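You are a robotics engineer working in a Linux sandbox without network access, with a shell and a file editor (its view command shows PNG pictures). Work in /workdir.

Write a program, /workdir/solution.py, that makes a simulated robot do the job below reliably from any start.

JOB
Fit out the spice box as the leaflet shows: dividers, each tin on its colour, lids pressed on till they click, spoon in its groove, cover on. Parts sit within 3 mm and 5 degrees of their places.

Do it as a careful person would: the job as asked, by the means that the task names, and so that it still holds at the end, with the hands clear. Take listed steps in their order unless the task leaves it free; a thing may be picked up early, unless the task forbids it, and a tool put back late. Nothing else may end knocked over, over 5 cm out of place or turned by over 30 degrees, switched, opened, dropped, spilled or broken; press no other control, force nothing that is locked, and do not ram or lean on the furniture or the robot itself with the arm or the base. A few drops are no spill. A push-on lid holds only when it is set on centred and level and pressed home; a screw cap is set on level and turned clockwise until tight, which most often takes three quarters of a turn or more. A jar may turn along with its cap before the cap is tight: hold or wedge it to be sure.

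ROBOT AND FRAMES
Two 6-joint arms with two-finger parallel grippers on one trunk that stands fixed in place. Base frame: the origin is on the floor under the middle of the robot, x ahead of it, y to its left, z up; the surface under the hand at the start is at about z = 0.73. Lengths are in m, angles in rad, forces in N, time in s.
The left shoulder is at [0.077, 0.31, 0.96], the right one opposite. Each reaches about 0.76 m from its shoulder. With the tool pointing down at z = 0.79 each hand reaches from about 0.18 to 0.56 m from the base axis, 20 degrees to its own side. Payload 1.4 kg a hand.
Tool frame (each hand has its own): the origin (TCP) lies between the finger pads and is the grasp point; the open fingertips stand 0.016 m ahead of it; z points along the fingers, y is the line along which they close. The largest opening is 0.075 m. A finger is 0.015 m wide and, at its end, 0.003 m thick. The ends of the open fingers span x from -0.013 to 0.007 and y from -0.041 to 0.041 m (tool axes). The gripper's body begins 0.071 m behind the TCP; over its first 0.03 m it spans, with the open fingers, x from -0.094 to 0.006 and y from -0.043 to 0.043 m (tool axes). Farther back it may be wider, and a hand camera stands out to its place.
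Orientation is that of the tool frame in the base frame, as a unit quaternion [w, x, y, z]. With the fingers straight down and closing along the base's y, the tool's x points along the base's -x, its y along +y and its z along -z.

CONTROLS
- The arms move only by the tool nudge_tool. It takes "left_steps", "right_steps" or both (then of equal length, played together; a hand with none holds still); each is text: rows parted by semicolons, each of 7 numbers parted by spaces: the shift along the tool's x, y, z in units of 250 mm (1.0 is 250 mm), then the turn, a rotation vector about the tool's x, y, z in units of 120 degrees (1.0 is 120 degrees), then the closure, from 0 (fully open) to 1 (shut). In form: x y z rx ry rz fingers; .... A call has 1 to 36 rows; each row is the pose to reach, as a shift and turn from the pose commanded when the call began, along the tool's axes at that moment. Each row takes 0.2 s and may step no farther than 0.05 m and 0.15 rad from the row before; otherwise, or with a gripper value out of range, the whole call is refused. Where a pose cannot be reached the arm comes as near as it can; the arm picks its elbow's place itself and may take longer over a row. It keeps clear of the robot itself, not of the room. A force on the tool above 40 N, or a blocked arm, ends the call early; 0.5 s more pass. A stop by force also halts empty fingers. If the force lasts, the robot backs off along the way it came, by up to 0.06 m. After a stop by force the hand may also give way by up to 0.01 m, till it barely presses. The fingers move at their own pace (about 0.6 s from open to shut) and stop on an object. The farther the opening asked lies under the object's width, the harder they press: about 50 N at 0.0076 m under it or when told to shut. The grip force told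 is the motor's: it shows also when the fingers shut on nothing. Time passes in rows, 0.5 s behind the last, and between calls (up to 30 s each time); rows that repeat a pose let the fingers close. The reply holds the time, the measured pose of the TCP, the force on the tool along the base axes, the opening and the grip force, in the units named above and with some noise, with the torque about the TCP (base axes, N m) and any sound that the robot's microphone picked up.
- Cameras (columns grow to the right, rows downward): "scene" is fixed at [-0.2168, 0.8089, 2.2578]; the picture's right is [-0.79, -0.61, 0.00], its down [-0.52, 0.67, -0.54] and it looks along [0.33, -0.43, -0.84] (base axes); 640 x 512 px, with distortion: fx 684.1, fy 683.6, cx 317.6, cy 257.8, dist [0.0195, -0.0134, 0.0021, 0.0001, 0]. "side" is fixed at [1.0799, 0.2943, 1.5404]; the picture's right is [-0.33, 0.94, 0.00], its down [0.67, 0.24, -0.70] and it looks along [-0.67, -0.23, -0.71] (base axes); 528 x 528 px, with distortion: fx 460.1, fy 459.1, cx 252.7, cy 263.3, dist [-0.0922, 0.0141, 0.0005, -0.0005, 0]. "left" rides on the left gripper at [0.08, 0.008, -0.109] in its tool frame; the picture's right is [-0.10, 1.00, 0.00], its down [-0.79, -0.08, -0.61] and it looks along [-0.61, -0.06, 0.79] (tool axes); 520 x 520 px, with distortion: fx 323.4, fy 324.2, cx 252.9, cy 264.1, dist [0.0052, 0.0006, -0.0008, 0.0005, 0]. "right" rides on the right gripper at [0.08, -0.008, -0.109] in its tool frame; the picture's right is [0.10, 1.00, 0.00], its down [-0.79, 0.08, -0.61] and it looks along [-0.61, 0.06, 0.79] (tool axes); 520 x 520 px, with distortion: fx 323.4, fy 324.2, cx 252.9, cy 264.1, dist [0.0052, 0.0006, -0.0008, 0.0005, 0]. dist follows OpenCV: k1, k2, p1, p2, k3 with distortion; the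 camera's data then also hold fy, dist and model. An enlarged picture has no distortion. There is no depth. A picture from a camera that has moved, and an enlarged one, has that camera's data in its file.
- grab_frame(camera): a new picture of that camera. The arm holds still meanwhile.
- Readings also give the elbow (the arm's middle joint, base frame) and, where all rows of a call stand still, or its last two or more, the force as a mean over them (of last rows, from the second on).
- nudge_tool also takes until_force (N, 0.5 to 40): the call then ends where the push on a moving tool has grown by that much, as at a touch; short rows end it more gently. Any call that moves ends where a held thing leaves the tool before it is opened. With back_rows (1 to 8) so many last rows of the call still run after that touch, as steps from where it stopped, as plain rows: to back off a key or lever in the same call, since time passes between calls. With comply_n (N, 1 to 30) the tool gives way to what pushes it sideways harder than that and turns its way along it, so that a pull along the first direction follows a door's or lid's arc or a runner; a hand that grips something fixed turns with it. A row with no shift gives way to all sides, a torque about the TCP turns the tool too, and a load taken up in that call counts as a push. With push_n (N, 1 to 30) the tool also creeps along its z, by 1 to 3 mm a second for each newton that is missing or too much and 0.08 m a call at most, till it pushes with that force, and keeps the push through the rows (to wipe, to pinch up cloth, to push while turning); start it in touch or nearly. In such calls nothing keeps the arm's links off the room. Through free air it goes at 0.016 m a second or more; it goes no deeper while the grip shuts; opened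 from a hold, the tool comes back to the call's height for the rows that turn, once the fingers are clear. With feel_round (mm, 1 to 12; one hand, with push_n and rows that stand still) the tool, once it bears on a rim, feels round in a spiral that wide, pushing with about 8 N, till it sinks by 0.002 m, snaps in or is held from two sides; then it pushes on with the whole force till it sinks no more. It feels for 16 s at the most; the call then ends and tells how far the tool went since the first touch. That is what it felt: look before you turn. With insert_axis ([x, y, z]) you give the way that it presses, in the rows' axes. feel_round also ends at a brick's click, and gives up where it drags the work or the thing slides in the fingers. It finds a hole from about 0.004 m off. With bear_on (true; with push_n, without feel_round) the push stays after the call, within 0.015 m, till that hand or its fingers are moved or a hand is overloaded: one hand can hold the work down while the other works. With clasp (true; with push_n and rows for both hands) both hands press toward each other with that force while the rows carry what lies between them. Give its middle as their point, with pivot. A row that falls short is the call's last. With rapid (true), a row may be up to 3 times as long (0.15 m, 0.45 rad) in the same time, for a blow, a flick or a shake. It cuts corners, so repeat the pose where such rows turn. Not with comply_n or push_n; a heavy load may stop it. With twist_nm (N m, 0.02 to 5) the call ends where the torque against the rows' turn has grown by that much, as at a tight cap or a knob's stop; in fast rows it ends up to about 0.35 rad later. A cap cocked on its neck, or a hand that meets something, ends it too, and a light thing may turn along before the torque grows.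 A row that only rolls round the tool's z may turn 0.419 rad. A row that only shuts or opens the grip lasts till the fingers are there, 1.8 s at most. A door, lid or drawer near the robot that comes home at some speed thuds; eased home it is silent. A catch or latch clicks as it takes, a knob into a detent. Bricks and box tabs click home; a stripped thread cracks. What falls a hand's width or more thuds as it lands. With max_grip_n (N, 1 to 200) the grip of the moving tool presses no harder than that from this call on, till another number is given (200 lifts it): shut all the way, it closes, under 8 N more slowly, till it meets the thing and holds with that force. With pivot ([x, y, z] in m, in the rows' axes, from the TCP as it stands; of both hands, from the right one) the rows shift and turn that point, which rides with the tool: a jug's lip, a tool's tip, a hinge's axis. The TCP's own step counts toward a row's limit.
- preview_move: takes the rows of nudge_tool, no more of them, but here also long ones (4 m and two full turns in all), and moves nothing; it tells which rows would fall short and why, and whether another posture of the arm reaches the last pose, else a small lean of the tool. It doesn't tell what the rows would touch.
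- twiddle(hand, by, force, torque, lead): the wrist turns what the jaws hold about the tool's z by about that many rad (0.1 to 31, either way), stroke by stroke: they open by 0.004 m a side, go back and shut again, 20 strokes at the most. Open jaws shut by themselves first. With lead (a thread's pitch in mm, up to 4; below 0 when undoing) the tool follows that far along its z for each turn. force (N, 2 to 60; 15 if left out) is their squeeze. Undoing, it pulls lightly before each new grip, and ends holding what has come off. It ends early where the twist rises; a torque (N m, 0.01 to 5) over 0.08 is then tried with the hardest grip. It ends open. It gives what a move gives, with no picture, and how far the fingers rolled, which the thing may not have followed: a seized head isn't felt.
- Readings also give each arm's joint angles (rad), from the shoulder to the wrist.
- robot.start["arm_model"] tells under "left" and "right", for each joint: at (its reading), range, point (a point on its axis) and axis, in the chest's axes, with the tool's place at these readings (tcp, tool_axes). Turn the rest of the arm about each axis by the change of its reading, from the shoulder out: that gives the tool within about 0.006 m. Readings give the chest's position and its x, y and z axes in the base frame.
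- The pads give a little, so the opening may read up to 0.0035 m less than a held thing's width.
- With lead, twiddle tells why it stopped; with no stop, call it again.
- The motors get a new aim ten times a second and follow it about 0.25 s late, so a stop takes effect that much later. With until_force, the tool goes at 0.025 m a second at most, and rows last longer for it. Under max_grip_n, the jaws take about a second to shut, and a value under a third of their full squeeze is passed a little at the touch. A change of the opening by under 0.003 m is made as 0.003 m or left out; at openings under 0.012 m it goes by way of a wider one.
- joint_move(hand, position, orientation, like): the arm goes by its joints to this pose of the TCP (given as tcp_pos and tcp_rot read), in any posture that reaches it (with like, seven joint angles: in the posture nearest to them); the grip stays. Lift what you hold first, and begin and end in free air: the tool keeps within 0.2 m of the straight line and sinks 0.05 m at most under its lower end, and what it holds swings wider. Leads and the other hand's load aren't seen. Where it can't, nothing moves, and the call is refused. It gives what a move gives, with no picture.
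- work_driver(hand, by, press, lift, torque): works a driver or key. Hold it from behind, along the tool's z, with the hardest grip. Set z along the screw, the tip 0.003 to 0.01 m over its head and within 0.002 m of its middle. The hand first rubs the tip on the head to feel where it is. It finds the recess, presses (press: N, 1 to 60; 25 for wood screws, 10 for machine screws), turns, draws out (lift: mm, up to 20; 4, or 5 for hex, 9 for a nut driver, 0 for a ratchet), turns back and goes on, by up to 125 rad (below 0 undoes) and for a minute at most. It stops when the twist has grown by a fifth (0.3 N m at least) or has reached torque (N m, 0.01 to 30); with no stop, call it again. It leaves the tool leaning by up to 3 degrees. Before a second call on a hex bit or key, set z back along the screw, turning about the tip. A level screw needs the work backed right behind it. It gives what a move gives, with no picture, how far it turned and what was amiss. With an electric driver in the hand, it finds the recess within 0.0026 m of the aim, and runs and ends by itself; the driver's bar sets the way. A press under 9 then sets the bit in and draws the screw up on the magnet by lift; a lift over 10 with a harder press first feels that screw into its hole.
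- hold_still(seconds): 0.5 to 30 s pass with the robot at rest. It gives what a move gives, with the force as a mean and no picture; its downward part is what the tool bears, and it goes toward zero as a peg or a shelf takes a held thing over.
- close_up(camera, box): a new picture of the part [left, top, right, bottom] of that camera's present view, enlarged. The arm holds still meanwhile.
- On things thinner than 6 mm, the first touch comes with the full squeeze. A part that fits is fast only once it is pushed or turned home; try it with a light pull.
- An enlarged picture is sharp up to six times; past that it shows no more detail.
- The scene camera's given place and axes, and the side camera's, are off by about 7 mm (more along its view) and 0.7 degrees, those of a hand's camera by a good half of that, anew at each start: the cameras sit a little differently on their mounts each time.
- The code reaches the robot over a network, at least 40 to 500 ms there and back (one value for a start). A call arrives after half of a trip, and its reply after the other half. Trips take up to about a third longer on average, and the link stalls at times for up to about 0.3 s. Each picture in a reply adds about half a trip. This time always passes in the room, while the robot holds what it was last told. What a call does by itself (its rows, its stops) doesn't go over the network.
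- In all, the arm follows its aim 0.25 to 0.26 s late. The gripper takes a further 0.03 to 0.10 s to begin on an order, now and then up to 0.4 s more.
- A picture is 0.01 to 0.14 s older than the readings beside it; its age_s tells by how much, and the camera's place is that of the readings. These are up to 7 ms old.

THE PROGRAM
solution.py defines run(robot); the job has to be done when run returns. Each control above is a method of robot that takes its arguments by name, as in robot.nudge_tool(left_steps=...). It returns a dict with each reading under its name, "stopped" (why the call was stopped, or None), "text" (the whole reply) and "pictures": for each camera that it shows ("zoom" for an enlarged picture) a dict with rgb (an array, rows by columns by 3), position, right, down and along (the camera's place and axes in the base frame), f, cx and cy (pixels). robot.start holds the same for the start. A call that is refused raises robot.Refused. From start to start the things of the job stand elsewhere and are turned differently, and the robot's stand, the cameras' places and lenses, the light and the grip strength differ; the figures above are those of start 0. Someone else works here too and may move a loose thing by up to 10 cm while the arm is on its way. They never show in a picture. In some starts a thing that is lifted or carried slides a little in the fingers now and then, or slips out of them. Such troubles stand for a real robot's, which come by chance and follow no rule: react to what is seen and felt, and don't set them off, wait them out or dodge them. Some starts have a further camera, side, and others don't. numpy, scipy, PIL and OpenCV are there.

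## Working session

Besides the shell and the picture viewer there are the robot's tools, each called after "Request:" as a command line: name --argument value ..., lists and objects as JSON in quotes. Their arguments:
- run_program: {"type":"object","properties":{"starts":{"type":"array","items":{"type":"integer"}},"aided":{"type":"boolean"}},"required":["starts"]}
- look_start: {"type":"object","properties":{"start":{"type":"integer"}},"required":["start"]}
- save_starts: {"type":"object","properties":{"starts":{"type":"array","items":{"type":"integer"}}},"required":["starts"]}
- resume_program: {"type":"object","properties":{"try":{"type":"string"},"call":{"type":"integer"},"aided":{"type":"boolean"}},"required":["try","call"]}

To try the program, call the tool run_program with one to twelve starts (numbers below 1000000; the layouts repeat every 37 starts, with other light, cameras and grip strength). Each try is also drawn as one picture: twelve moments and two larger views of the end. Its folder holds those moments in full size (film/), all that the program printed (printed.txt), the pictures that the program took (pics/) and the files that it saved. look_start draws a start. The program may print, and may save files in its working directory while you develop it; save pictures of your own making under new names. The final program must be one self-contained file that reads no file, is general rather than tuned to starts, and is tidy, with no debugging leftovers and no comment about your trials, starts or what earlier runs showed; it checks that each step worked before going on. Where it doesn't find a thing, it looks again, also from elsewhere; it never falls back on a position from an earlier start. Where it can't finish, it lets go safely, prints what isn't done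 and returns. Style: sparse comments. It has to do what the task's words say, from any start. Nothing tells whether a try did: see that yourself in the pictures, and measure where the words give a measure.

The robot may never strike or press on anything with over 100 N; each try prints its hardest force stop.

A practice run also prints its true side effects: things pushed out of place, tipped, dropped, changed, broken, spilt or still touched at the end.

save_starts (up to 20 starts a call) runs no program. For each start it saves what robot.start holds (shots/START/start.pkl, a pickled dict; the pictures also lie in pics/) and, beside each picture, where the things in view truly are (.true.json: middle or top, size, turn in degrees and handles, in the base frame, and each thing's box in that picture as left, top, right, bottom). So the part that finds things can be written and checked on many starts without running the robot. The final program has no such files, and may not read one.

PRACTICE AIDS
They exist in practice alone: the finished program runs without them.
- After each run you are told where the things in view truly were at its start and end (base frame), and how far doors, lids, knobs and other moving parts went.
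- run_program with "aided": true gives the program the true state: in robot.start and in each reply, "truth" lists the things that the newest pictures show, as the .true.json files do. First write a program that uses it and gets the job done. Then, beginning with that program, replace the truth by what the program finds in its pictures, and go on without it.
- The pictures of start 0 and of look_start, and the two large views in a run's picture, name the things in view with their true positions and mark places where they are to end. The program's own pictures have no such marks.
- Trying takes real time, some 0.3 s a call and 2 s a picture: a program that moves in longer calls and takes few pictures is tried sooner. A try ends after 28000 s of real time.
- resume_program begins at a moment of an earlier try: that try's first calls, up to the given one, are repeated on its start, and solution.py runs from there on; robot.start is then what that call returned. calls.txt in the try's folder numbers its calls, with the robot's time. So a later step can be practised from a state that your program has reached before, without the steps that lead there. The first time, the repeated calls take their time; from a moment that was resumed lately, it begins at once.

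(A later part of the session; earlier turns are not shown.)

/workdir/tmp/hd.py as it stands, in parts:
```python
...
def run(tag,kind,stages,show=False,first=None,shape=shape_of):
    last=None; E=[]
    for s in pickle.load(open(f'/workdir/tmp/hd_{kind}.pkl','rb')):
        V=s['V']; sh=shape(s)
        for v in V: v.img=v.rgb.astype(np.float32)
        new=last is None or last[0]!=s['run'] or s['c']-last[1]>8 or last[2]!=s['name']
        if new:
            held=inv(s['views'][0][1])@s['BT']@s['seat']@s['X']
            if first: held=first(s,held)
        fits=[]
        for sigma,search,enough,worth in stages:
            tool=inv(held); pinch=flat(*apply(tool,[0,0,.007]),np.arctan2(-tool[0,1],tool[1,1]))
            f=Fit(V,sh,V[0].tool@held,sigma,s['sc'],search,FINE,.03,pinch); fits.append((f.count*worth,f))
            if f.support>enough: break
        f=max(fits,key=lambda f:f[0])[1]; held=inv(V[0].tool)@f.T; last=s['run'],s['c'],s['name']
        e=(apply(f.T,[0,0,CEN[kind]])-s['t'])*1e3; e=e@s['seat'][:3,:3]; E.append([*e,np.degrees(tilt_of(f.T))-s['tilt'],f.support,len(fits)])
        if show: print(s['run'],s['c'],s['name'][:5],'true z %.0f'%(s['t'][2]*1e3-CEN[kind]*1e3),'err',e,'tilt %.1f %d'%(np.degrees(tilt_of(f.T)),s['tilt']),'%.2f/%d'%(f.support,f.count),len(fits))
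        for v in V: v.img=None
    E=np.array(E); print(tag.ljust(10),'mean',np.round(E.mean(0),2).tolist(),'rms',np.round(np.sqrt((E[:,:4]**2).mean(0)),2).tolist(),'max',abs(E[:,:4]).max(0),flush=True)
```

```bash
cd /workdir && sed -i 's/held=inv(V\[0\].tool)@f.T; last/held=inv(V[0].tool)@(upright(f.T,True) if kind=="spoon" else f.T); last/' tmp/hd.py && cat > tmp/e3.py <<'EOF'
from tmp.hd import *
kind='spoon'
for sx,sp,sr,ro,rr,show in((.001,.06,.003,.004,0,0),(.001,.06,.003,.2,0,0),(.001,.06,.003,.2,.4,0),(.0005,.06,.002,.2,.4,0),(.002,.06,.003,.2,.4,0),(.001,.06,.003,.2,.4,1)):
    st=[([sx,.0003,sx,ro,sp,.003],[sr,0,sr*.6,rr,.08,0],.65,1),([.004,.0006,.002,ro,.06,.005],[.009,0,.004,0,.24,0],.65,.75)]
    run(f'{sx} {sp} {sr} {ro} {rr}',kind,st,show=show)
EOF
./py tmp/e3.py | awk '/mean/ || /start20/ || /start27/'
```

```text
0.001 0.06 0.003 0.004 0 mean [0.26, -0.14, 0.97, -1.55, 0.75, 1.29] rms [1.58, 0.47, 1.67, 6.64] max [ 6.5  1.4  4.6 29.2]
0.001 0.06 0.003 0.2 0 mean [0.51, -0.2, 0.72, -0.93, 0.76, 1.17] rms [1.1, 0.48, 1.33, 6.34] max [ 3.   1.4  3.2 27.3]
0.001 0.06 0.003 0.2 0.4 mean [0.71, -0.24, 0.55, -1.05, 0.75, 1.27] rms [1.45, 0.52, 1.65, 6.32] max [ 4.6  1.7  5.6 25.9]
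0.0005 0.06 0.002 0.2 0.4 mean [0.65, -0.21, 0.36, -0.88, 0.74, 1.32] rms [1.48, 0.53, 1.35, 6.59] max [ 4.   1.9  4.5 29. ]
0.002 0.06 0.003 0.2 0.4 mean [0.54, -0.22, 0.87, -0.98, 0.75, 1.18] rms [1.36, 0.53, 2.05, 6.65] max [ 4.3  1.5  5.8 28.6]
043_start20 782 spoon true z 82 err [ 0.   0.4 -0.1] tilt 5.2 31 0.37/46 2
043_start20 785 spoon true z 46 err [ 0.1  0.  -1.1] tilt 4.1 30 0.53/58 2
043_start20 788 spoon true z 29 err [ 0.2 -0.2 -1. ] tilt 4.8 30 0.35/37 2
043_start20 791 spoon true z 26 err [ 0.   0.3 -5.4] tilt 4.0 27 0.57/61 2
043_start20 794 spoon true z 25 err [-0.2 -0.1 -5.6] tilt 5.0 5 0.36/38 2
043_start20 798 spoon true z 63 err [-0.2  0.  -3.5] tilt 7.1 11 0.44/59 2
043_start20 801 spoon true z 30 err [ 0.1  0.1 -1.7] tilt 7.2 11 0.64/84 2
043_start20 804 spoon true z 25 err [ 0.1 -0.4 -0.3] tilt 5.0 5 0.89/92 1
043_start20 808 spoon true z 25 err [-0.2 -0.1 -0.2] tilt 4.8 5 0.91/93 1
043_start20 812 spoon true z 21 err [0.  0.  0.4] tilt 1.1 1 0.86/83 1
043_start20 816 spoon true z 21 err [-0.3  0.5  0.8] tilt 2.3 0 0.80/78 1
043_start20 820 spoon true z 21 err [-0.  -0.3  1.3] tilt 1.5 0 0.79/77 1
043_start20 824 spoon true z 22 err [ 0.3 -0.1  2.6] tilt 0.9 2 0.80/73 1
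043_start20 828 spoon true z 25 err [-0.1  0.3  2.3] tilt 1.9 5 0.83/73 1
043_start20 832 spoon true z 71 err [ 0.1 -0.5  1.2] tilt 7.4 7 0.78/88 1
043_start20 835 spoon true z 45 err [-0.   0.2  2.1] tilt 1.1 1 0.82/72 1
043_start20 838 spoon true z 24 err [0.5 0.3 2.8] tilt 1.9 4 0.82/70 1
043_start20 842 spoon true z 22 err [-0.2  0.4  3. ] tilt 1.1 2 0.84/76 1
043_start20 846 spoon true z 22 err [-0.9 -0.1  2.9] tilt 2.5 2 0.83/74 1
043_start20 850 spoon true z 21 err [-0.6  0.4  3.3] tilt 3.6 1 0.78/73 1
043_start20 854 spoon true z 21 err [-0.3  0.3  2.9] tilt 3.9 1 0.87/80 1
043_start20 866 spoon true z 20 err [ 0.2 -0.4  0.8] tilt 0.9 0 0.91/98 1
043_start20 870 spoon true z 20 err [-0.2  0.   0.8] tilt 0.1 1 0.90/103 1
043_start20 874 spoon true z 21 err [-0.5 -0.2 -0. ] tilt 0.5 1 0.88/106 1
043_start20 878 spoon true z 20 err [-0.4  0.4  0.7] tilt 0.2 0 0.84/99 1
043_start20 882 spoon true z 20 err [0.2 0.3 0.5] tilt 0.3 0 0.86/103 1
043_start20 886 spoon true z 20 err [-0.6  0.2  0.6] tilt 0.5 0 0.84/100 1
043_start20 890 spoon true z 20 err [-0.4 -0.2  0.5] tilt 1.3 0 0.82/99 1
043_start20 902 spoon true z 20 err [ 2.9 -0.4  1.1] tilt 1.5 0 0.77/85 1
043_start20 906 spoon true z 20 err [ 2.5 -0.1  0.8] tilt 1.4 1 0.80/86 1
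043_start20 910 spoon true z 20 err [ 2.2 -0.2  0.9] tilt 1.0 0 0.78/83 1
043_start20 914 spoon true z 20 err [ 1.8 -0.2  1.5] tilt 0.4 0 0.80/82 1
043_start20 918 spoon true z 20 err [1.4 0.2 2. ] tilt 0.9 0 0.83/81 1
043_start20 922 spoon true z 20 err [1.4 0.3 1.9] tilt 0.5 0 0.80/80 1
043_start27 1138 spoon true z 83 err [ 0.6 -0.1  0.3] tilt 2.6 0 0.54/63 2
043_start27 1141 spoon true z 46 err [ 3.5 -0.5  0.9] tilt 2.6 1 0.84/88 2
043_start27 1144 spoon true z 30 err [ 3.5 -0.3  1.3] tilt 0.5 1 0.92/91 1
043_start27 1147 spoon true z 21 err [3.6 0.3 1.5] tilt 0.8 1 0.86/82 1
043_start27 1151 spoon true z 21 err [ 3.3 -0.3  1.7] tilt 0.1 1 0.86/83 1
043_start27 1155 spoon true z 20 err [ 2.9 -0.3  1.8] tilt 0.8 0 0.90/90 1
0.001 0.06 0.003 0.2 0.4 mean [0.71, -0.24, 0.55, -1.05, 0.75, 1.27] rms [1.45, 0.52, 1.65, 6.32] max [ 4.6  1.7  5.6 25.9]
```

```bash
cd /workdir; ls; wc -l src/*.py; cat solution.py
```

```text
__pycache__
aims.py
build.py
ck
ck_old
dev0.py
dev1.py
devkit.py
dry.py
dv.py
final.py
lg.py
off.py
pics
pipeline.py
py
runs
shots
solution.py
src
src_v1
src_v2
src_v3
start0
tmp
   274 src/arm.py
    57 src/calib.py
   146 src/core.py
   107 src/find.py
   217 src/fit.py
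   150 src/grasps.py
   761 src/job.py
    80 src/kin.py
    14 src/main.py
    49 src/plan0.py
   171 src/shapes.py
   187 src/things.py
    51 src/tones.py
  2264 total
import sys; sys.path.insert(0,'/workdir')
from devkit import *
from job import *
@harness
def run(R):
    J=begin(R)
    try: J.work()
    except Trouble as t: print('STOPPED',t)
    J.leave()
    print('left:',[t.name for t in J.world.todo()])
```

```bash
cd /workdir; sed -n 1,420p src/job.py
```

```text
from calib import *  #dev
from grasps import *  #dev
from plan0 import *  #dev
from devkit import mm, note, snap  #dev

SAFE = TABLE + 0.17
RELAY = 1.2
RIM = 0.007
FINE = (0.002, 0.0012, 0.0008)
# How far the box may be from where a picture should have it: the spread, and the range to search.
ELSEWHERE = [0.01, 0.01, 0.004, 0.012, 0.012, 0.05], [0.01, 0.01, 0, 0, 0, 0.05]
NUDGED = [0.004, 0.004, 0.0004, 0.003, 0.003, 0.03], [0.006, 0.006, 0, 0, 0, 0.04]
ASKEW = [0.01, 0.01, 0.01, 0.01, 0.01, 0.02], [0.012, 0.012, 0, 0, 0, 0.02]
STEADY = [0.001, 0.001, 0.0015, 0.003, 0.003, 0.003], [0.003, 0.003, 0.003, 0, 0, 0]


def aloft(T):
    """T, moved up to the safe height and out from the robot's plate."""
    return frame(np.maximum(T[:3, 3], [0.25, -1, SAFE]), T[:3, :3])


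def seated(X, gap=0.0055):
    """Whether the cover, at this pose from its seat, is down over the box's lip all round."""
    return apply(X, np.insert(oblong(-0.099, 0.099, -0.088, 0.088), 2, 0, 1))[:, 2].max() < gap


class Job:
    def __init__(self, robot):
        self.link = Link(robot)
        self.arms = [Arm(self.link, name) for name in ("left", "right")]
        self.world = World()
        self.bare = np.zeros((0, 2))
        self.trip = None
        for thing in self.world.parts:
            thing.grasps = grasps_for(thing)

    def other(self, arm):
        return self.arms[arm is self.arms[0]]

    # Looking round

    def survey(self):
        """Look over the table with both hands, learn the arms' errors from the box, and find the things."""
        world, views, sightings = self.world, [], []

        def look(arm):
            view = arm.look()
            views.append(view)
            fit = sight_box(view)
            if fit:
                sightings.append((view, inv(view.T) @ fit.T, fit.info))
            return view

        def adjust():
            if not sightings:
                raise Trouble("the box was not found")
            view, seen, _ = max(sightings, key=lambda s: s[2][2, 2])
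            T = view.T @ seen
            world.box.put(calibrate(self.arms, sightings, flat(*T[:2, 3], TABLE + FLOOR, yaw_of(T)))[0])
            for view in views:
                view.arm.place(view)

        def tour(arm, poses):
            seen = []
            for T in poses:
                try:
                    arm.move(T, rest=3)
                    seen.append(look(arm))
                except Trouble:
                    arm.slide(UP * 0.02)
                    arm.sync()
            return seen

        for arm in self.arms:
            find_mount(arm, [look(arm)])
        with contextlib.suppress(Trouble):
            self.arms[1].move(park_pose(self.arms[1]))
        for arm in self.arms:
            arm.closure = 1.0
            tour(arm, [survey_pose(arm, *pose) for pose in SURVEY[arm.name]])
            adjust()
            arm.closure = 0.0
            find_mount(arm, tour(arm, calibration_poses(arm, world.box.T[:3, 3], 4)))
            self.park(arm)
        adjust()
        world.find_room(views)
        plan = Plan(views)
        for thing in [world.cover, world.rack, *sorted(world.tins, key=lambda t: t.colour == "black"),
                      *world.lids, world.spoon]:
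            world.locate(thing, plan)
        note("survey", [f"{t.name[:3]}{t.sure * 100:.0f}" for t in world.things if hasattr(t, "sure")])  #dev
        self.bare = plan.bare()

    def find(self, thing):
        """Look for a thing anew: first round where it was last, then all over the table."""
        world, views = self.world, []
        centres = [] if thing.last is None else [thing.last]
        centres += [np.array([x, y, TABLE]) for x, y in SEARCH]
        for k, centre in enumerate(centres):
            arm = self.nearest_arm(centre)
            arm.closure, arm.skew = 1.0, np.eye(4)
            self.park(self.other(arm))
            for T in lookouts(world, arm, centre):
                self.travel(arm, T)
                views.append(arm.look())
            near = k == 0 and thing.last is not None
            area = np.repeat(centre[:2], 2) + [-0.14, 0.14, -0.14, 0.14] if near else AREA
            sure = world.locate(thing, Plan(views, area)) if views else 0
            note(" find", thing.name, k, len(views), "%.2f" % sure, "c", self.link.robot.count())  #dev
            if sure:
                return
        raise Trouble(f"the {thing.name} was not found")

    # Moving about

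    def park(self, arm):
        """Take an arm out of the way; what it holds stays upright."""
        arm.skew, T = np.eye(4), park_pose(arm)
        if arm.holding:
            now = arm.true(arm.aim)
            turn = np.arctan2(*(T[:2, 3] - arm.chain.base)[::-1]) - np.arctan2(*(now[:2, 3] - arm.chain.base)[::-1])
            T = arm.nearest(frame(T[:3, 3] + [0.03, 0, -0.05], rot(UP * turn) @ now[:3, :3]))
        if np.linalg.norm(arm.true(arm.aim)[:3, 3] - T[:3, 3]) > 0.02:
            self.travel(arm, T)

    def watch(self, arm):
        """Have an idle arm look at the box from its own side."""
        T = watch_pose(arm, self.world.box.T[:3, 3])
        if np.linalg.norm(untwist(inv(arm.true(arm.aim)) @ T)) > 0.08:
            arm.closure, arm.skew = 0.0, np.eye(4)
            self.travel(arm, T)

    def travel(self, arm, T):
        """To T by way of the safe height, round the leaflet."""
        start = arm.true(arm.aim)
        path = arm.route(start, T)
        if np.linalg.norm(T[:2, 3] - start[:2, 3]) > 0.04 or np.linalg.norm(untwist(inv(start) @ T)[3:]) > 0.3:
            A, B = (arm.nearest(aloft(P)) for P in (start, T))
            level = arm.route(A, B)
            for pull in (0.0, 0.04, 0.08, 0.12, 0.16):
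                bow = np.sin(np.pi * np.arange(1, len(level)) / len(level)) ** 0.5
                path = [arm.nearest(aloft(flat(-pull * b, 0) @ P)) for b, P in zip(bow, level[:-1])] + [B]
                if min(self.world.headroom(P) for P in path) > min(0.015, *map(self.world.headroom, (A, B))) - 0.002:
                    break
            path = arm.route(start, A) + path + arm.route(B, T)
        arm.follow(path + [T] * 2)
        arm.sync()
        if np.linalg.norm(arm.pose()[:3, 3] - T[:3, 3]) > 0.025:
            raise Trouble(f"the {arm.name} arm does not get to its place")

    # Planning

    def efforts(self, thing, T, tight, before=(None, None)):
        return [efforts(self.world, arm, thing, thing.grasps, T, tight, b) for arm, b in zip(self.arms, before)]

    def cheapest(self, thing, picks, places, care=1.0):
        return min((Trip(arm, thing, thing.grasps, a, b, care) for arm, a, b in zip(self.arms, picks, places)),
                   key=lambda t: t.cost)

    def nearest_arm(self, point):
        return min((arm for arm in self.arms if not arm.holding), key=lambda a: np.linalg.norm(a.chain.base - point[:2]))

    def plan(self, thing, errand=None):
        """The next trip: to the thing's seat or its errand, or to a spot on the table from where that is easier."""
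        world, box = self.world, self.world.box
        inside = thing.kind != "cover" and np.linalg.norm(world.offset(thing)[:3, 3]) < 0.009
        picks, places = self.efforts(thing, thing.T, inside), self.efforts(thing, box.T @ thing.seat, True)
        if errand:
            places = [[best_stroke(world, arm, errand, g.T)[:2] if g.T[0, 3] < -0.05 and g.T[0, 2] > 0.6 else (np.inf, None)
                       for g in thing.grasps] for arm in self.arms]
        trip = self.cheapest(thing, picks, picks if inside else places)
        trip.final, trip.inside, trip.errand, total = True, inside, errand, trip.cost
        if total > RELAY + 0.2 and thing.kind != "divider" and not inside:
            for spot in self.spots(thing):
                rest = RELAY + self.cheapest(thing, self.efforts(thing, spot, False, places), places).cost
                if rest < total:
                    first = self.cheapest(thing, picks, self.efforts(thing, spot, True, picks), 0.4)
                    if first.cost + rest < total:
                        trip, total = first, first.cost + rest
        far = not np.isfinite(total) or trip.grasp.lean > 0.6 and thing.tries > 3
        if thing.kind == "lid" and far and not inside and not world.spoon.done:
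            if world.spoon.T is None:
                self.find(world.spoon)
            with contextlib.suppress(Trouble):
                return self.plan(world.spoon, thing)
        if not np.isfinite(trip.cost):
            raise Trouble(f"the {thing.name} is out of reach")
        turn = yaw_of(inv(box.T @ thing.seat) @ trip.target)
        if len(thing.symmetry) < 3:
            turn = min(thing.symmetry, key=lambda yaw: abs(wrap(yaw - turn)))
        trip.box, trip.seat = box, thing.seat @ flat(0, 0, 0, turn)
        return trip

    def spots(self, thing):
        """Free places on the table where a thing can be put down, handy for both arms."""
        world = self.world
        xy = lattice((0.2, -0.25), (0.55, 0.45), 0.01)
        bare = cKDTree(self.bare)
        xy = xy[[bare.query(p + disc(thing.radius + 0.006, 0.008))[0].max() < 0.005 for p in xy]]
        gap = world.distance(np.column_stack([xy, np.full(len(xy), TABLE + 0.004)]), world.others(thing))
        xy, chosen = xy[gap > thing.radius + 0.02], []
        for wish in ((0.33, 0.02), (0.38, -0.06), (0.33, 0.12), (0.42, 0.0)) if len(xy) else ():
            p = xy[np.argmin(np.linalg.norm(xy - wish, axis=1))]
            if all(np.linalg.norm(p - c) > 0.02 for c in chosen):
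                chosen.append(p)
        return [flat(*p, TABLE, yaw) for p in chosen for yaw in (turns(6) if len(thing.symmetry) < 3 else [0])]

    def pair_lids(self):
        """Give each tin the lid that is easiest to bring to it."""
        world = self.world
        seats = [tin.seat @ flat(0, 0, NECK) for tin in world.tins]
        places = [self.efforts(world.lids[0], world.box.T @ seat, True) for seat in seats]
        costs = np.zeros((len(seats), len(seats)))
        for i, lid in enumerate(world.lids):
            if lid.T is not None:
                picks = self.efforts(lid, lid.T, False)
                costs[i] = [min(self.cheapest(lid, picks, p).cost, 4) for p in places]
        for lid, k in zip(world.lids, linear_sum_assignment(costs)[1]):
            lid.tin, lid.seat, lid.name = world.tins[k], seats[k], f"lid of the {world.tins[k].name}"
        world.parts[9:15] = sorted(world.lids, key=lambda lid: 1 if lid.T is None else lid.T[0, 3])

    # Taking and leaving

    def sight(self, trip, within, views=()):
        """Place anew the thing that the hand is about to take; returns the tool's pose for the grasp."""
        world, thing = self.world, trip.thing
        view, turn = trip.arm.look(), inv(thing.stand(thing.T)) @ trip.source
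        if thing in world.rack.riders and within > 0.01:
            fit = world.fit(world.rack, world.rack.T, view, 0.02)
            note(" rack %.2f/%d" % (fit.support, fit.count), mm(untwist(inv(world.rack.T) @ fit.T)))  #dev
            if fit.support < 0.5:
                raise Missing(world.rack)
            world.rack.put(fit.T)
        if thing.kind == "divider":
            fit = Fit([view], thing.shape, thing.T, [0.002, 0.001, 0.0005, 0.003, 0.002, 0.005],
                      world.around(thing, thing.T), [0.003, 0.002, 0, 0, 0, 0], (0.002, 0.001))
        elif views:
            fit = world.fit(thing, thing.T, view, 0.018)
            note(" one %.2f/%d" % (fit.support, fit.count), mm(untwist(inv(thing.T) @ fit.T)))  #dev
            fit = Fit([view, *views], thing.shape, upright(fit.T, True), [0.01, 0.01, 0.01, 0.2, 0.2, 0.1],
                      world.around(thing, thing.T), [0.01, 0, 0.013, 0, 0.27, 0])
        else:
            fit = world.fit(thing, thing.T, view, within)
        note(" seen %.2f/%d" % (fit.support, fit.count), mm(untwist(inv(thing.T) @ fit.T)), "z %.1f" % ((fit.T[2, 3] - TABLE) * 1e3), "c", self.link.robot.count())  #dev
        snap(self, [fit])  #dev
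        if fit.support < 0.4:
            raise Missing(thing)
        thing.put(fit.T)
        trip.source = thing.stand(thing.T) @ turn
        return trip.source @ trip.grasp.T

    def side_views(self, arm, T):
        """Pictures from both sides of the tool's pose T, which tell how high a thing lies."""
        views = []
        for side in (0.05, -0.05):
            P = raised(T @ flat(0, side), 0.03)
            points, room = hand_points(0.02)
            if arm.reaches(P) and self.world.clearance(apply(P, points), room) > 0.01:
                self.travel(arm, P) if not views else arm.move(P, 0.02, 3)
                views.append(arm.look())
        return views

    def opening(self, trip, T):
        """As wide an opening as is of use and fits between the things around."""
        for opening in np.linspace(trip.grasp.wide, trip.grasp.loose, 4):
            P, room = hand_points(round(opening, 4))
            if self.world.clearance(apply(T, P), room, trip.thing) > 0.002:
                break
        return opening

    def approach(self, trip):
        """Bring the fingers to their place at the thing, looking twice on the way."""
        arm, T, mate = trip.arm, trip.source @ trip.grasp.T, self.other(trip.arm)
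        if min(np.linalg.norm(mate.pose()[:2, 3] - P[:2, 3]) for P in (T, trip.target)) < 0.27 or mate.pose()[2, 3] < 0.96:
            self.park(mate)
        height = max(0.03, TABLE + 0.075 - T[2, 3])
        arm.closure, arm.skew = 1 - self.opening(trip, T) / OPEN, np.eye(4)
        over = arm.nearest(raised(T, height))
        views = self.side_views(arm, over) if trip.thing.kind == "spoon" and not trip.inside else []
        arm.move(over, 0.02, 3) if views else self.travel(arm, over)
        arm.descend(raised(self.sight(trip, 0.012, views), -0.002), height - 0.006)
        T = self.sight(trip, 0.004)
        note(" down", "%.1f" % ((arm.pose() - T)[2, 3] * 1e3), arm.reading("wrist_force"))  #dev
        high = apply(arm.pose(), TIP)[2] > max(apply(T, TIP)[2] + 0.003, TABLE + 0.008)
        if trip.thing.kind == "spoon" and not trip.inside and high and arm.reading("wrist_force")[2] > 8:
            raise Trouble("a finger stands on something beside the spoon")
        n = self.link.robot.count()  #dev
        miss = arm.trim(T, [0, 0, 0.01], 0.0013 if trip.grasp.width else 0.002, 0.0015)
        note(" trim", self.link.robot.count() - n, mm(miss))  #dev
        return T, miss

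    def draw(self, arm, thing, hold):
        """Draw a thing nearer over the table, with the shut fingers or with what they hold."""
        cost, T, legs = best_stroke(self.world, arm, thing, hold)
        note(" draw", thing.name, arm.name, "cost %.2f" % cost, "r %.3f" % arm.span(thing.T), None if legs is None else legs[-1] * 1e3)  #dev
        if not np.isfinite(cost):
            raise Trouble(f"the {thing.name} cannot be drawn nearer")
        trip = Trip(arm, thing, [Grasp(inv(thing.T) @ T)], [(cost, thing.T)], [(0, frame(legs[-1]) @ thing.T)])
        self.trip = self.trip or trip
        self.approach(trip)
        def peek(tag):  #dev
            if thing.kind != "lid": return  #dev
            view = arm.look(); fit = self.world.fit(thing, thing.T, view, 0.025); thing.put(thing.stand(fit.T))  #dev
            sp = Fit([view], self.world.spoon.shape, arm.pose() @ inv(hold), [1e-5] * 6); snap(self, [sp, fit])  #dev
            note("  peek", tag, "%.2f" % fit.support, "lid in spoon frame", (hold @ inv(arm.pose()) @ fit.T)[:3, 3] * 1e3, "moved", mm(untwist(inv(T0) @ fit.T)), "c", self.link.robot.count())  #dev
        T0 = thing.T; peek("down")  #dev
        start, tip, lead, way = arm.true(arm.aim), apply(arm.pose(), TIP), np.zeros(3), unit(legs[-1])
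        for k, shift in enumerate([*legs, *[legs[-1]] * 3]):
            arm.move(frame(shift + lead) @ start, 0.003, 0)
            miss = tip + shift - apply(arm.pose(), TIP)
            note("   miss", miss * 1e3, arm.reading("wrist_force"))  #dev
            if k >= len(legs) - 1 and miss @ way < 0.003:
                break
            lead += 0.7 * np.clip(miss, [-0.012, -0.012, -0.004], [0.012, 0.012, 0.004])
        thing.put(frame(legs[-1] * .85) @ thing.T); peek("end"); thing.put(T0)  #dev
        arm.move(frame(-0.005 * way) @ arm.pose(), rest=1)
        arm.move(raised(arm.pose(), 0.05), 0.008)
        thing.put(frame(legs[-1] - 0.008 * way) @ thing.T)
        self.world.lose(thing)

    def draw_box(self):
        """Draw the box a little nearer if it stands at the end of the arms' reach."""
        world, box = self.world, self.world.box
        places = [self.efforts(d, box.T @ d.seat, True) for d in world.dividers]
        if max(self.cheapest(d, p, p).cost for d, p in zip(world.dividers, places)) > 4:
            self.draw(self.nearest_arm(box.T[:3, 3]), box, np.eye(4))

    def rake(self, trip):
        """Rake a lid that lies out of reach nearer with the spoon, and put the spoon down again."""
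        lid, trip.errand, trip.faults = trip.errand, None, 3
        self.draw(trip.arm, lid, inv(trip.held))
        self.shed(trip)

    def pick(self, trip):
        world, arm, thing, grasp = self.world, trip.arm, trip.thing, trip.grasp
        T, miss = self.approach(trip)
        push = arm.reading("wrist_force")[2]
        if np.hypot(*miss[:2]) > 0.005 or miss[2] < (-0.002 if push > 18 else -0.006):
            raise Trouble(f"the fingers do not get to the {thing.name}")
        if thing.kind == "spoon" and push < 10 and apply(T, TIP)[2] < TABLE + 0.005:
            arm.slide(-UP * (0.003 + max(-miss[2], 0)), 0.001)
        trip.held = inv(arm.pose()) @ trip.source
        trip.held[1, 3] = 0
        arm.grip(0)
        note(" grip", arm.reading("opening"), arm.reading("grip_force"))  #dev
        if abs(arm.reading("opening") + 0.001 - grasp.width) > 0.0035:
            arm.grip(self.opening(trip, T))
            raise Missing(thing)
        if thing.kind in ("tin", "lid") and not trip.inside:
            self.bare = np.vstack([self.bare, disc(0.035, 0.004) + thing.T[:2, 3]])
        world.take(thing)
        arm.holding = max(grasp.width - 0.005, 0.0015)
        if not trip.inside:
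            arm.slide(UP * 0.02, 0.005)

    def let_go(self, trip):
        arm, T = trip.arm, trip.arm.pose()
        trip.thing.put(T @ trip.held)
        arm.holding = 0
        arm.grip(self.opening(trip, T))
        arm.slide(UP * max(0.035, TABLE + 0.095 - T[2, 3]), 0.006)
        arm.sync()

    def put_down(self, trip):
        arm, thing = trip.arm, trip.thing
        goal, arm.skew = trip.target @ inv(trip.held), np.eye(4)
        self.travel(arm, arm.nearest(raised(goal, 0.055)))
        arm.descend(raised(goal, -0.004), 0.03)
        self.let_go(trip)
        thing.put(flat(*thing.T[:2, 3], TABLE, yaw_of(thing.T)))

    def shed(self, trip):
        """Put the held thing down on the table, where it was taken if there is no better spot."""
        ways = [(efforts(self.world, trip.arm, trip.thing, [trip.grasp], spot, True)[0]) for spot in self.spots(trip.thing)]
        trip.target = min(ways + [(9, trip.source)], key=lambda way: way[0])[1]
        self.put_down(trip)

    # Watching the work in the box

    def overview(self, trip):
        """A picture of the box from the hand that watches."""
        arm = trip.arm
        view = self.other(arm).zoom(apply(self.world.box.T, lattice((-0.105, -0.11, -0.01), (0.105, 0.075, 0.06), 0.1)))
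        for part in gripper_parts(arm.reading("opening")):
            view.block(apply(arm.pose(), part), 0.005)
        return view

    def see_box(self, trip, view, sigma, search):
        """The box's pose according to this view."""
        world, box = self.world, self.world.box
        fixed = [divider for divider in world.dividers if divider.done]
        scene = world.scene(box, *fixed)
        if trip.arm.holding:
            scene.append((trip.thing.shape, trip.arm.pose() @ trip.held))
        shape = Group([(box.shape, np.eye(4))] + [(divider.shape, divider.seat) for divider in fixed])
        fit = Fit([view], shape, box.T, sigma, scene, search)
        self.said += " %.2f/%d " % (fit.support, fit.count) + mm(untwist(inv(box.T) @ fit.T))  #dev
        self.debug.append(fit)  #dev
        if fit.support < 0.3:
            note(self.said); snap(self, self.debug)  #dev
            raise Missing(box)
        return fit.T

    def align(self, view, seen, lasting):
        """Set a view right in which the box was seen at this pose."""
        shift = self.world.box.T @ inv(seen)
        view.T, view.tool = shift @ view.T, shift @ view.tool
        if lasting:
            view.arm.skew = shift @ view.arm.skew

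    def views(self, trip, anew=False):
        """A picture from the working hand and one from the other, each set right by the box.

        At first the working hand tells where the box stands; after that the still one tells how it moves.
        """
        self.said, self.debug = "", []  #dev
        box, own, far = self.world.box, trip.arm.look(), self.overview(trip)
        first, second = (own, far) if anew else (far, own)
        seen = self.see_box(trip, first, *(ELSEWHERE if anew else NUDGED))
        box.put(upright(frame(np.r_[seen[:2, 3], box.T[2, 3]], seen[:3, :3])))
```

```bash
cd /workdir; sed -n 420,761p src/job.py; cat src/main.py
```

```text
        box.put(upright(frame(np.r_[seen[:2, 3], box.T[2, 3]], seen[:3, :3])))
        self.align(first, seen, anew)
        self.align(second, self.see_box(trip, second, *(ASKEW if anew else STEADY)), True)
        trip.views = own, far
        return own, far

    def see_cover(self, trip):
        """The cover's pose from its seat; the box, which it hides, is taken to stand still."""
        arm, cover, view = trip.arm, trip.thing, self.overview(trip)
        T = arm.pose() @ trip.held if arm.holding else cover.T
        fit = max((Fit([view], cover.shape, T, [0.01] * 3 + [0.03] * 3, search=search)
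                   for search in ([0.012, 0.012, 0, 0, 0, 0.03], [0.004, 0.004, 0.005, 0.05, 0.05, 0])), key=lambda f: f.count)
        X = inv(self.world.box.T @ trip.seat) @ fit.T
        snap(self, [fit])  #dev
        note("  obs", mm(untwist(X)), "| %.2f/%d" % (fit.support, fit.count), mm(untwist(inv(T) @ fit.T)), "| F", arm.reading("wrist_force")[2], "c", self.link.robot.count())  #dev
        if fit.support < 0.5:
            raise Missing(cover)
        trip.held, trip.views = inv(arm.pose()) @ fit.T, [view]
        return X

    def observe(self, trip, anew=False):
        """The held thing's pose from its seat."""
        world, thing = self.world, trip.thing
        if thing is world.cover:
            return self.see_cover(trip)
        views = self.views(trip, anew)
        long, fits = len(thing.symmetry) < 3, []
        sink = 0.004 if thing is not world.spoon else 0.002 if anew and not trip.inside else 0.0005
        for slip, wide in [(0, 1), (0, 3)] + [(x, 2) for x in (0.012, -0.012, 0.024, -0.024, 0.036, -0.036) if long]:
            tool = inv(trip.held @ flat(slip, 0))
            pinch = flat(*apply(tool, [0, 0, 0.007]), np.arctan2(-tool[0, 1], tool[1, 1]))
            fit = Fit(views, thing.shape, views[0].tool @ inv(tool), [0.004, 0.0006, sink, 0.006, 0.06, 0.005],
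                      world.scene(), np.array([0.003, 0, 1.2 * sink, 0, 0.08, 0]) * wide, FINE, 0.03, pinch)
            fits.append((fit.count * (1 - 6 * abs(slip)), fit))
            if fit.support > (0.65 if long else 0.55):
                break
        fit = max(fits, key=lambda found: found[0])[1]
        trip.held = inv(views[0].tool) @ fit.T
        X = inv(world.box.T @ trip.seat) @ fit.T
        snap(self, self.debug + [fit])  #dev
        note("  obs", mm(untwist(X)), "| %.2f/%d" % (fit.support, fit.count), mm(untwist(trip.grasp.T @ trip.held)), "|" + self.said, "| F", trip.arm.reading("wrist_force")[2], "c", self.link.robot.count())  #dev
        self.record(trip, "obs", X, fit)  #dev
        return X

    def record(self, trip, tag, X, fit):  #dev
        import pickle  #dev
        pickle.dump((tag, self.link.robot.count(), trip.thing.name, trip.arm.name, trip.seat, X, self.world.box.T, fit.support, [(v.T, v.tool) for v in trip.views], {t.name: (inv(self.world.box.T) @ t.T, t.done) for t in self.world.box.load()[1:]}), open("rec.pkl", "ab"))  #dev

    def refit(self, trip, thing):
        """Place anew a thing that stands level in the box."""
        world = self.world
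        scene = world.scene(thing, thing.tin)
        if trip.arm.holding:
            scene.append((trip.thing.shape, trip.views[0].tool @ trip.held))
        fit = Fit(trip.views, thing.shape, thing.T, [0.002, 0.002, 0.0001, 0.001, 0.001, 0.001], scene,
                  [0.003, 0.003, 0, 0, 0, 0], FINE, 0.03)
        if fit.count > 40 and fit.support > 0.45:
            world.stow(thing, frame(np.r_[fit.T[:2, 3], thing.T[2, 3]], thing.T[:3, :3]))
        self.said += " %.2f/%d:%.1f,%.1f" % (fit.support, fit.count, *(world.offset(thing)[:2, 3] * 1000))  #dev

    def check(self, trip):
        """See where the thing has come to rest, and whether the tins still stand in their places."""
        world, thing = self.world, trip.thing
        if thing is world.cover:
            X = self.see_cover(trip)
            world.stow(thing, world.box.T @ trip.seat @ X)
            thing.done = seated(X, 0.003) and world.placed(thing)
            return
        guess = inv(world.box.T) @ thing.T
        views = self.views(trip)
        fit = Fit(views, thing.shape, world.box.T @ guess,
                  [0.005, 0.005, 0.005, 0.03, 0.03, 0.05 if len(thing.symmetry) < 3 else 0.001],
                  world.scene(thing), [0.004, 0.004, 0.004, 0, 0, 0], FINE, 0.03)
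        X = inv(world.box.T @ trip.seat) @ fit.T
        snap(self, self.debug + [fit])  #dev
        note("  rests", mm(untwist(X)), "| %.2f/%d" % (fit.support, fit.count), "|" + self.said, "c", self.link.robot.count())  #dev
        self.record(trip, "rests", X, fit)  #dev
        if fit.support < 0.25:
            raise Missing(thing)
        level = X[2, 3] < 0.002 and tilt_of(X) < 0.06
        thing.fast = thing.fast and X[2, 3] < 0.004
        world.stow(thing, world.box.T @ trip.seat @ (flat(*X[:2, 3], 0, yaw_of(X)) if level else X))
        self.said = "   self/others"  #dev
        if level:
            self.refit(trip, thing)
        thing.done = level and world.placed(thing) and (thing.kind != "lid" or thing.fast)
        for tin in world.tins:
            top = tin.load()[-1]
            if top.done and top is not thing and tin is not thing.tin:
                self.refit(trip, top)
                top.done = world.placed(top)
        note(self.said)  #dev

    # Setting things in

    def hover(self, trip, height):
        if not trip.inside:
            self.travel(trip.arm, trip.arm.nearest(trip.goal(height)))
        self.watch(self.other(trip.arm))
        trip.bias = np.zeros(3)
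        return self.observe(trip, True)

    def sway(self, trip, X, rows, sizes):
        """Bring the held thing slowly toward a pose from its seat, while the wrist sways it."""
        arm = trip.arm
        way = untwist(inv(arm.aim) @ arm.order(trip.goal(0, frame(trip.bias) @ X)))
        arm.wiggle([arm.aim @ twist(way * min(1, k / (rows - 4))) for k in range(1, rows + 1)],
                   trip.held[:3, 3], trip.box.T @ trip.seat, sizes)
        return self.observe(trip)

    def lower(self, trip, X, rows=14, sizes=(0.003, 0.003, 0.012)):
        """Sway down to a pose in free air, and learn how far the arm trails."""
        seen = self.sway(trip, X, rows, sizes)
        trip.bias -= [0.7, 0.7, 0.9] * np.clip(seen[:3, 3] - X[:3, 3], -0.006, 0.006)
        trip.bias = np.clip(trip.bias, [-0.008, -0.008, -0.005], 0.008)
        return seen

    def settle(self, trip, X):
        """From X, bring the held thing or the fingertips onto its seat or just over it, as near the middle as may be."""
        for attempt in range(7):
            least = max(-apply(inv(trip.held), FINGER[2:5])[:, 2].min(), 0)
            gap = X[2, 3] - least
            near = np.hypot(*X[:2, 3]) < 0.0013 + 0.0002 * attempt and abs(yaw_of(X)) < 0.04
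            if gap < 0.002 and near or gap > 0.007 and attempt > 1 or attempt == 6:
                break
            if gap < 0.005:
                trip.arm.slide(UP * (trip.goal(least + 0.006)[2, 3] - trip.arm.true(trip.arm.aim)[2, 3]), 0.003)
            X = self.lower(trip, flat(0, 0, least + 0.0004))
        if gap > 0.004:
            raise Trouble(f"the {trip.thing.name} does not go down onto its seat")

    def set_divider(self, trip):
        arm, half, bias = trip.arm, trip.thing.radius, np.zeros(3)
        X = self.hover(trip, 0.05)
        if not trip.inside:
            arm.descend(trip.goal(0.031), 0.012)
            X = self.observe(trip)
        for step in range(14):
            target, foot = trip.box.T @ trip.seat, trip.held[:3, 3]
            ends = X[2, 3] + half * X[2, 0] * np.array([-1, 1])
            if ends.max() < 0.0012:
                return
            if ends.max() < 0.0268:
                way = untwist(inv(arm.aim) @ arm.order(trip.goal(max(X[2, 3] - 0.012, -0.005))))
                arm.wiggle([arm.aim @ twist(way * min(1, k / 9)) for k in range(1, 13)], foot, target, [0.002, 0.002, 0.012])
            else:
                bias -= 0.6 * np.r_[X[:2, 3], yaw_of(X)]
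                pitch = np.clip(untwist(X)[4], -0.02, 0.02) * (ends.min() < 0.0265)
                T = trip.goal(0.029 - half * abs(pitch), flat(*bias[:2], 0, bias[2]) @ frame(R=rot([0, pitch, 0])))
                arm.wiggle([arm.order(raised(arm.lag(T), -0.007 * min(1, k / 24))) for k in range(1, 31)],
                           foot, target, [0.0025, 0.005, 0.026])
            X = self.observe(trip)
        raise Trouble(f"the {trip.thing.name} does not go into its slots")

    def set_tin(self, trip):
        X = self.hover(trip, 0.06)
        if not trip.inside:
            self.lower(trip, flat(0, 0, 0.036))
            X = self.lower(trip, flat(0, 0, 0.008), 18)
        self.settle(trip, X)

    def hook(self, trip):
        """Tip the lid a little, so that its low edge finds its way round the tin's neck."""
        arm, tin, seat = trip.arm, trip.thing.tin, trip.box.T @ trip.seat
        inward = np.r_[seat[:2, :2].T @ unit(arm.chain.base - seat[:2, 3]), 0]
        tilt = frame(R=rot(0.07 * np.cross(UP, inward)))
        for attempt in range(5):
            self.refit(trip, tin)
            note("   tin", self.said.split()[-1])  #dev
            over = flat(*(inv(trip.box.T @ trip.seat) @ tin.T)[:2, 3]) @ frame(0.0012 * inward) @ tilt
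            arm.move(trip.goal(0.02, over), 0.01, 0)
            self.lower(trip, raised(over, 0.011), 14, (0.004, 0.004, 0))
            X = self.sway(trip, raised(over, 0.003), 28, (0.004, 0.004, 0))
            if X[2, 3] < RIM - 0.0014:
                return
            arm.slide(UP * 0.025)
            self.observe(trip)
        raise Trouble(f"the {trip.thing.name} does not go on")

    def press(self, trip, limit):
        """Press straight down on the held thing until it clicks, then ease off."""
        arm, force = trip.arm, 0
        rest = arm.aim
        for more in (10, 7, 4, 3, 3, 3, 3, 3):
            arm.send([arm.pressing(rest, trip.held[:3, 3], force + more * k / 6) for k in range(1, 7)])
            force += more
            note("  push", force, arm.reading("wrist_force"), self.link.sounds)  #dev
            if self.clicked() or np.linalg.norm(arm.reading("wrist_force")) > limit:
                break
        arm.send([arm.pressing(rest, trip.held[:3, 3], f) for f in np.linspace(force, 0, 12)])

    def clicked(self):
        return "snap" in self.link.sounds or "click" in self.link.sounds

    def pull(self, trip):
        """Lift the lid a little, and see whether its tin comes along."""
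        tin = trip.thing.tin
        self.lower(trip, flat(0, 0, 0.011))
        lid = trip.views[0].tool @ trip.held
        scene = self.world.scene(tin) + [(trip.thing.shape, lid)]
        along, left = (Fit(trip.views, tin.shape, T, [0.002, 0.002, 0.0005, 0.01, 0.01, 0.001], scene,
                           [0.003, 0.003, 0, 0, 0, 0], (0.001, 0.0008), 0.03) for T in (lid @ flat(0, 0, -NECK), tin.T))
        note("   pull %.2f/%d %.2f/%d" % (along.support, along.count, left.support, left.count))  #dev
        return along.support > left.support

    def set_lid(self, trip):
        lid = trip.thing
        X = self.hover(trip, 0.04)
        self.link.sounds = ""
        if X[2, 3] > RIM - 0.0014 and not lid.fast:
            self.hook(trip)
        for limit in () if lid.fast else (28, 32):
            if not self.clicked():
                self.sway(trip, flat(0, 0, 0.001), 16, (0.004, 0.004, 0))
                self.press(trip, limit)
        lid.fast = lid.fast or self.clicked() or self.pull(trip)
        if not lid.fast:
            raise Trouble(f"the {lid.name} does not click")
        if self.link.sounds: self.pull(trip)  #dev
        self.settle(trip, self.observe(trip))

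    def set_spoon(self, trip):
        X = self.hover(trip, 0.06)
        if not trip.inside:
            self.lower(trip, flat(0, 0, 0.026))
            X = self.lower(trip, flat(0, 0, 0.012))
        self.settle(trip, X)

    def set_cover(self, trip):
        """Hook one corner of the cover over the box's lip, draw it against the lip, and let the rest down."""
        arm, mate, box = trip.arm, self.other(trip.arm), self.world.box
        if np.linalg.norm(arm.pose()[:2, 3] - box.T[:2, 3]) < 0.15:
            self.park(arm)
        self.watch(mate)
        self.said, self.debug = "", []  #dev
        view = self.overview(trip)
        self.align(view, self.see_box(trip, view, ASKEW[0], ASKEW[1]), True)
        self.hover(trip, 0.06)
        self.see_box(trip, trip.views[0], [0.001] * 3 + [0.002] * 3, None)
        note("  box", self.said)  #dev
        for corner in np.array([[1, 1, 0], [-1, 1, 0]] * 2) @ trip.seat[:3, :3]:
            tilt = frame(R=rot(0.06 * np.cross(UP, corner)))
            for height in (0.042, 0.026):
                self.lower(trip, frame(0.003 * corner + UP * height) @ tilt)
            for height in (0.0085, 0.005, 0.002):
                X = self.sway(trip, frame(0.003 * corner + UP * height) @ tilt, 14, (0.002, 0.002, 0.008))
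                if apply(X, corner * [0.0995, 0.08775, 0])[2] < 0.0045:
                    break
            self.sway(trip, frame(-0.006 * corner + UP * height) @ tilt, 14, (0.002, 0.002, 0.012))
            X = self.sway(trip, frame(-0.005 * corner + UP * 0.001), 30, (0.002, 0.002, 0.015))
            if not seated(X):
                X = self.sway(trip, frame(-0.002 * corner - UP * 0.001), 20, (0.004, 0.004, 0.02))
            if seated(X):
                return
            arm.slide(UP * 0.03)
            self.observe(trip)
        raise Trouble("the cover does not go on")

    # The job

    def step(self, thing):
        """One trip with a thing, or the rest of it."""
        world = self.world
        for lost in (world.box, world.rack if thing in world.rack.riders else thing):
            if lost.T is None and not (lost is thing and self.holding()):
                self.find(lost)
        if not self.holding():
            self.trip = None
            self.trip = trip = self.plan(thing)
            note(trip.thing.name, trip.arm.name, "inside" if trip.inside else "rake" if trip.errand else "final" if trip.final else "relay", "cost %.2f lean %.0f" % (trip.cost, np.degrees(trip.grasp.lean)), "bend %.2f %.2f" % tuple(trip.arm.chain.bend(trip.arm.posture(T @ trip.grasp.T)) for T in (trip.source, trip.target)), "t", self.link.last["t"], "call", self.link.robot.count())  #dev
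            self.pick(trip)
        trip, thing = self.trip, self.trip.thing
        if trip.errand:
            return self.rake(trip)
        if not trip.final:
            return self.put_down(trip)
        if trip.faults > 2 and not (trip.inside or thing.fast or thing.kind == "divider"):
            return self.shed(trip)
        getattr(self, "set_" + thing.kind)(trip)
        self.let_go(trip)
        self.check(trip)

    def holding(self):
        return any(arm.holding for arm in self.arms)

    def recover(self, trouble):
        """Draw the working hand back after something has gone wrong."""
        trip = self.trip
        if isinstance(trouble, Missing):
            self.world.lose(trouble.thing)
        if trip is None:
            return
        arm = trip.arm
        trip.faults += 1
        if not arm.holding:
            self.world.mishaps.append(trip.source @ trip.grasp.T)
        if arm.holding and arm.reading("opening") < arm.holding:
            trip.thing.put(arm.pose() @ trip.held)
            self.world.lose(trip.thing)
            arm.holding = 0
        for _ in range(4) if not trip.inside or not arm.holding else ():
            try:
                arm.slide(UP * np.clip(TABLE + 0.13 - arm.pose()[2, 3], 0.002, 0.1), 0.005)
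                return arm.sync()
            except Trouble:
                continue

    def leave(self):
        """Set down whatever is still held, and take both hands clear."""
        if self.holding():
            with contextlib.suppress(Trouble):
                self.shed(self.trip)
        for arm in self.arms:
            with contextlib.suppress(Trouble):
                self.park(arm)

    def work(self):
        world = self.world
        try:
            if world.box.tries: raise StopIteration  #dev
            world.box.tries = 1  #dev
            self.draw_box()
        except StopIteration: pass  #dev
        except Trouble as trouble:
            self.recover(trouble)
        while world.todo():
            thing = world.todo()[0]
            if self.holding():
                thing = self.trip.thing
            if thing.kind == "lid" and thing.tin is None:
                self.pair_lids()
            thing.tries += 1
            if thing.tries > 14:
                raise Trouble(f"the {thing.name} could not be put in its place")
            try:
                self.step(thing)
            except Trouble as trouble:
                note("TROUBLE", trouble, "c", self.link.robot.count())  #dev
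                self.recover(trouble)
                if thing.kind == "lid" and self.trip is None:
                    world.parts[9:15] = sorted(world.parts[9:15], key=lambda lid: lid is thing)
            self.after(thing)  #dev
from job import *  #dev


def run(robot):
    job = Job(robot)
    try:
        job.survey()
        job.work()
    except Trouble as trouble:
        print(f"Stopped: {trouble}.")
    finally:
        job.leave()
    left = [thing.name for thing in job.world.todo()]
    print("Not done: " + ", ".join(left) + "." if left else "The spice box is fitted out and covered.")
```

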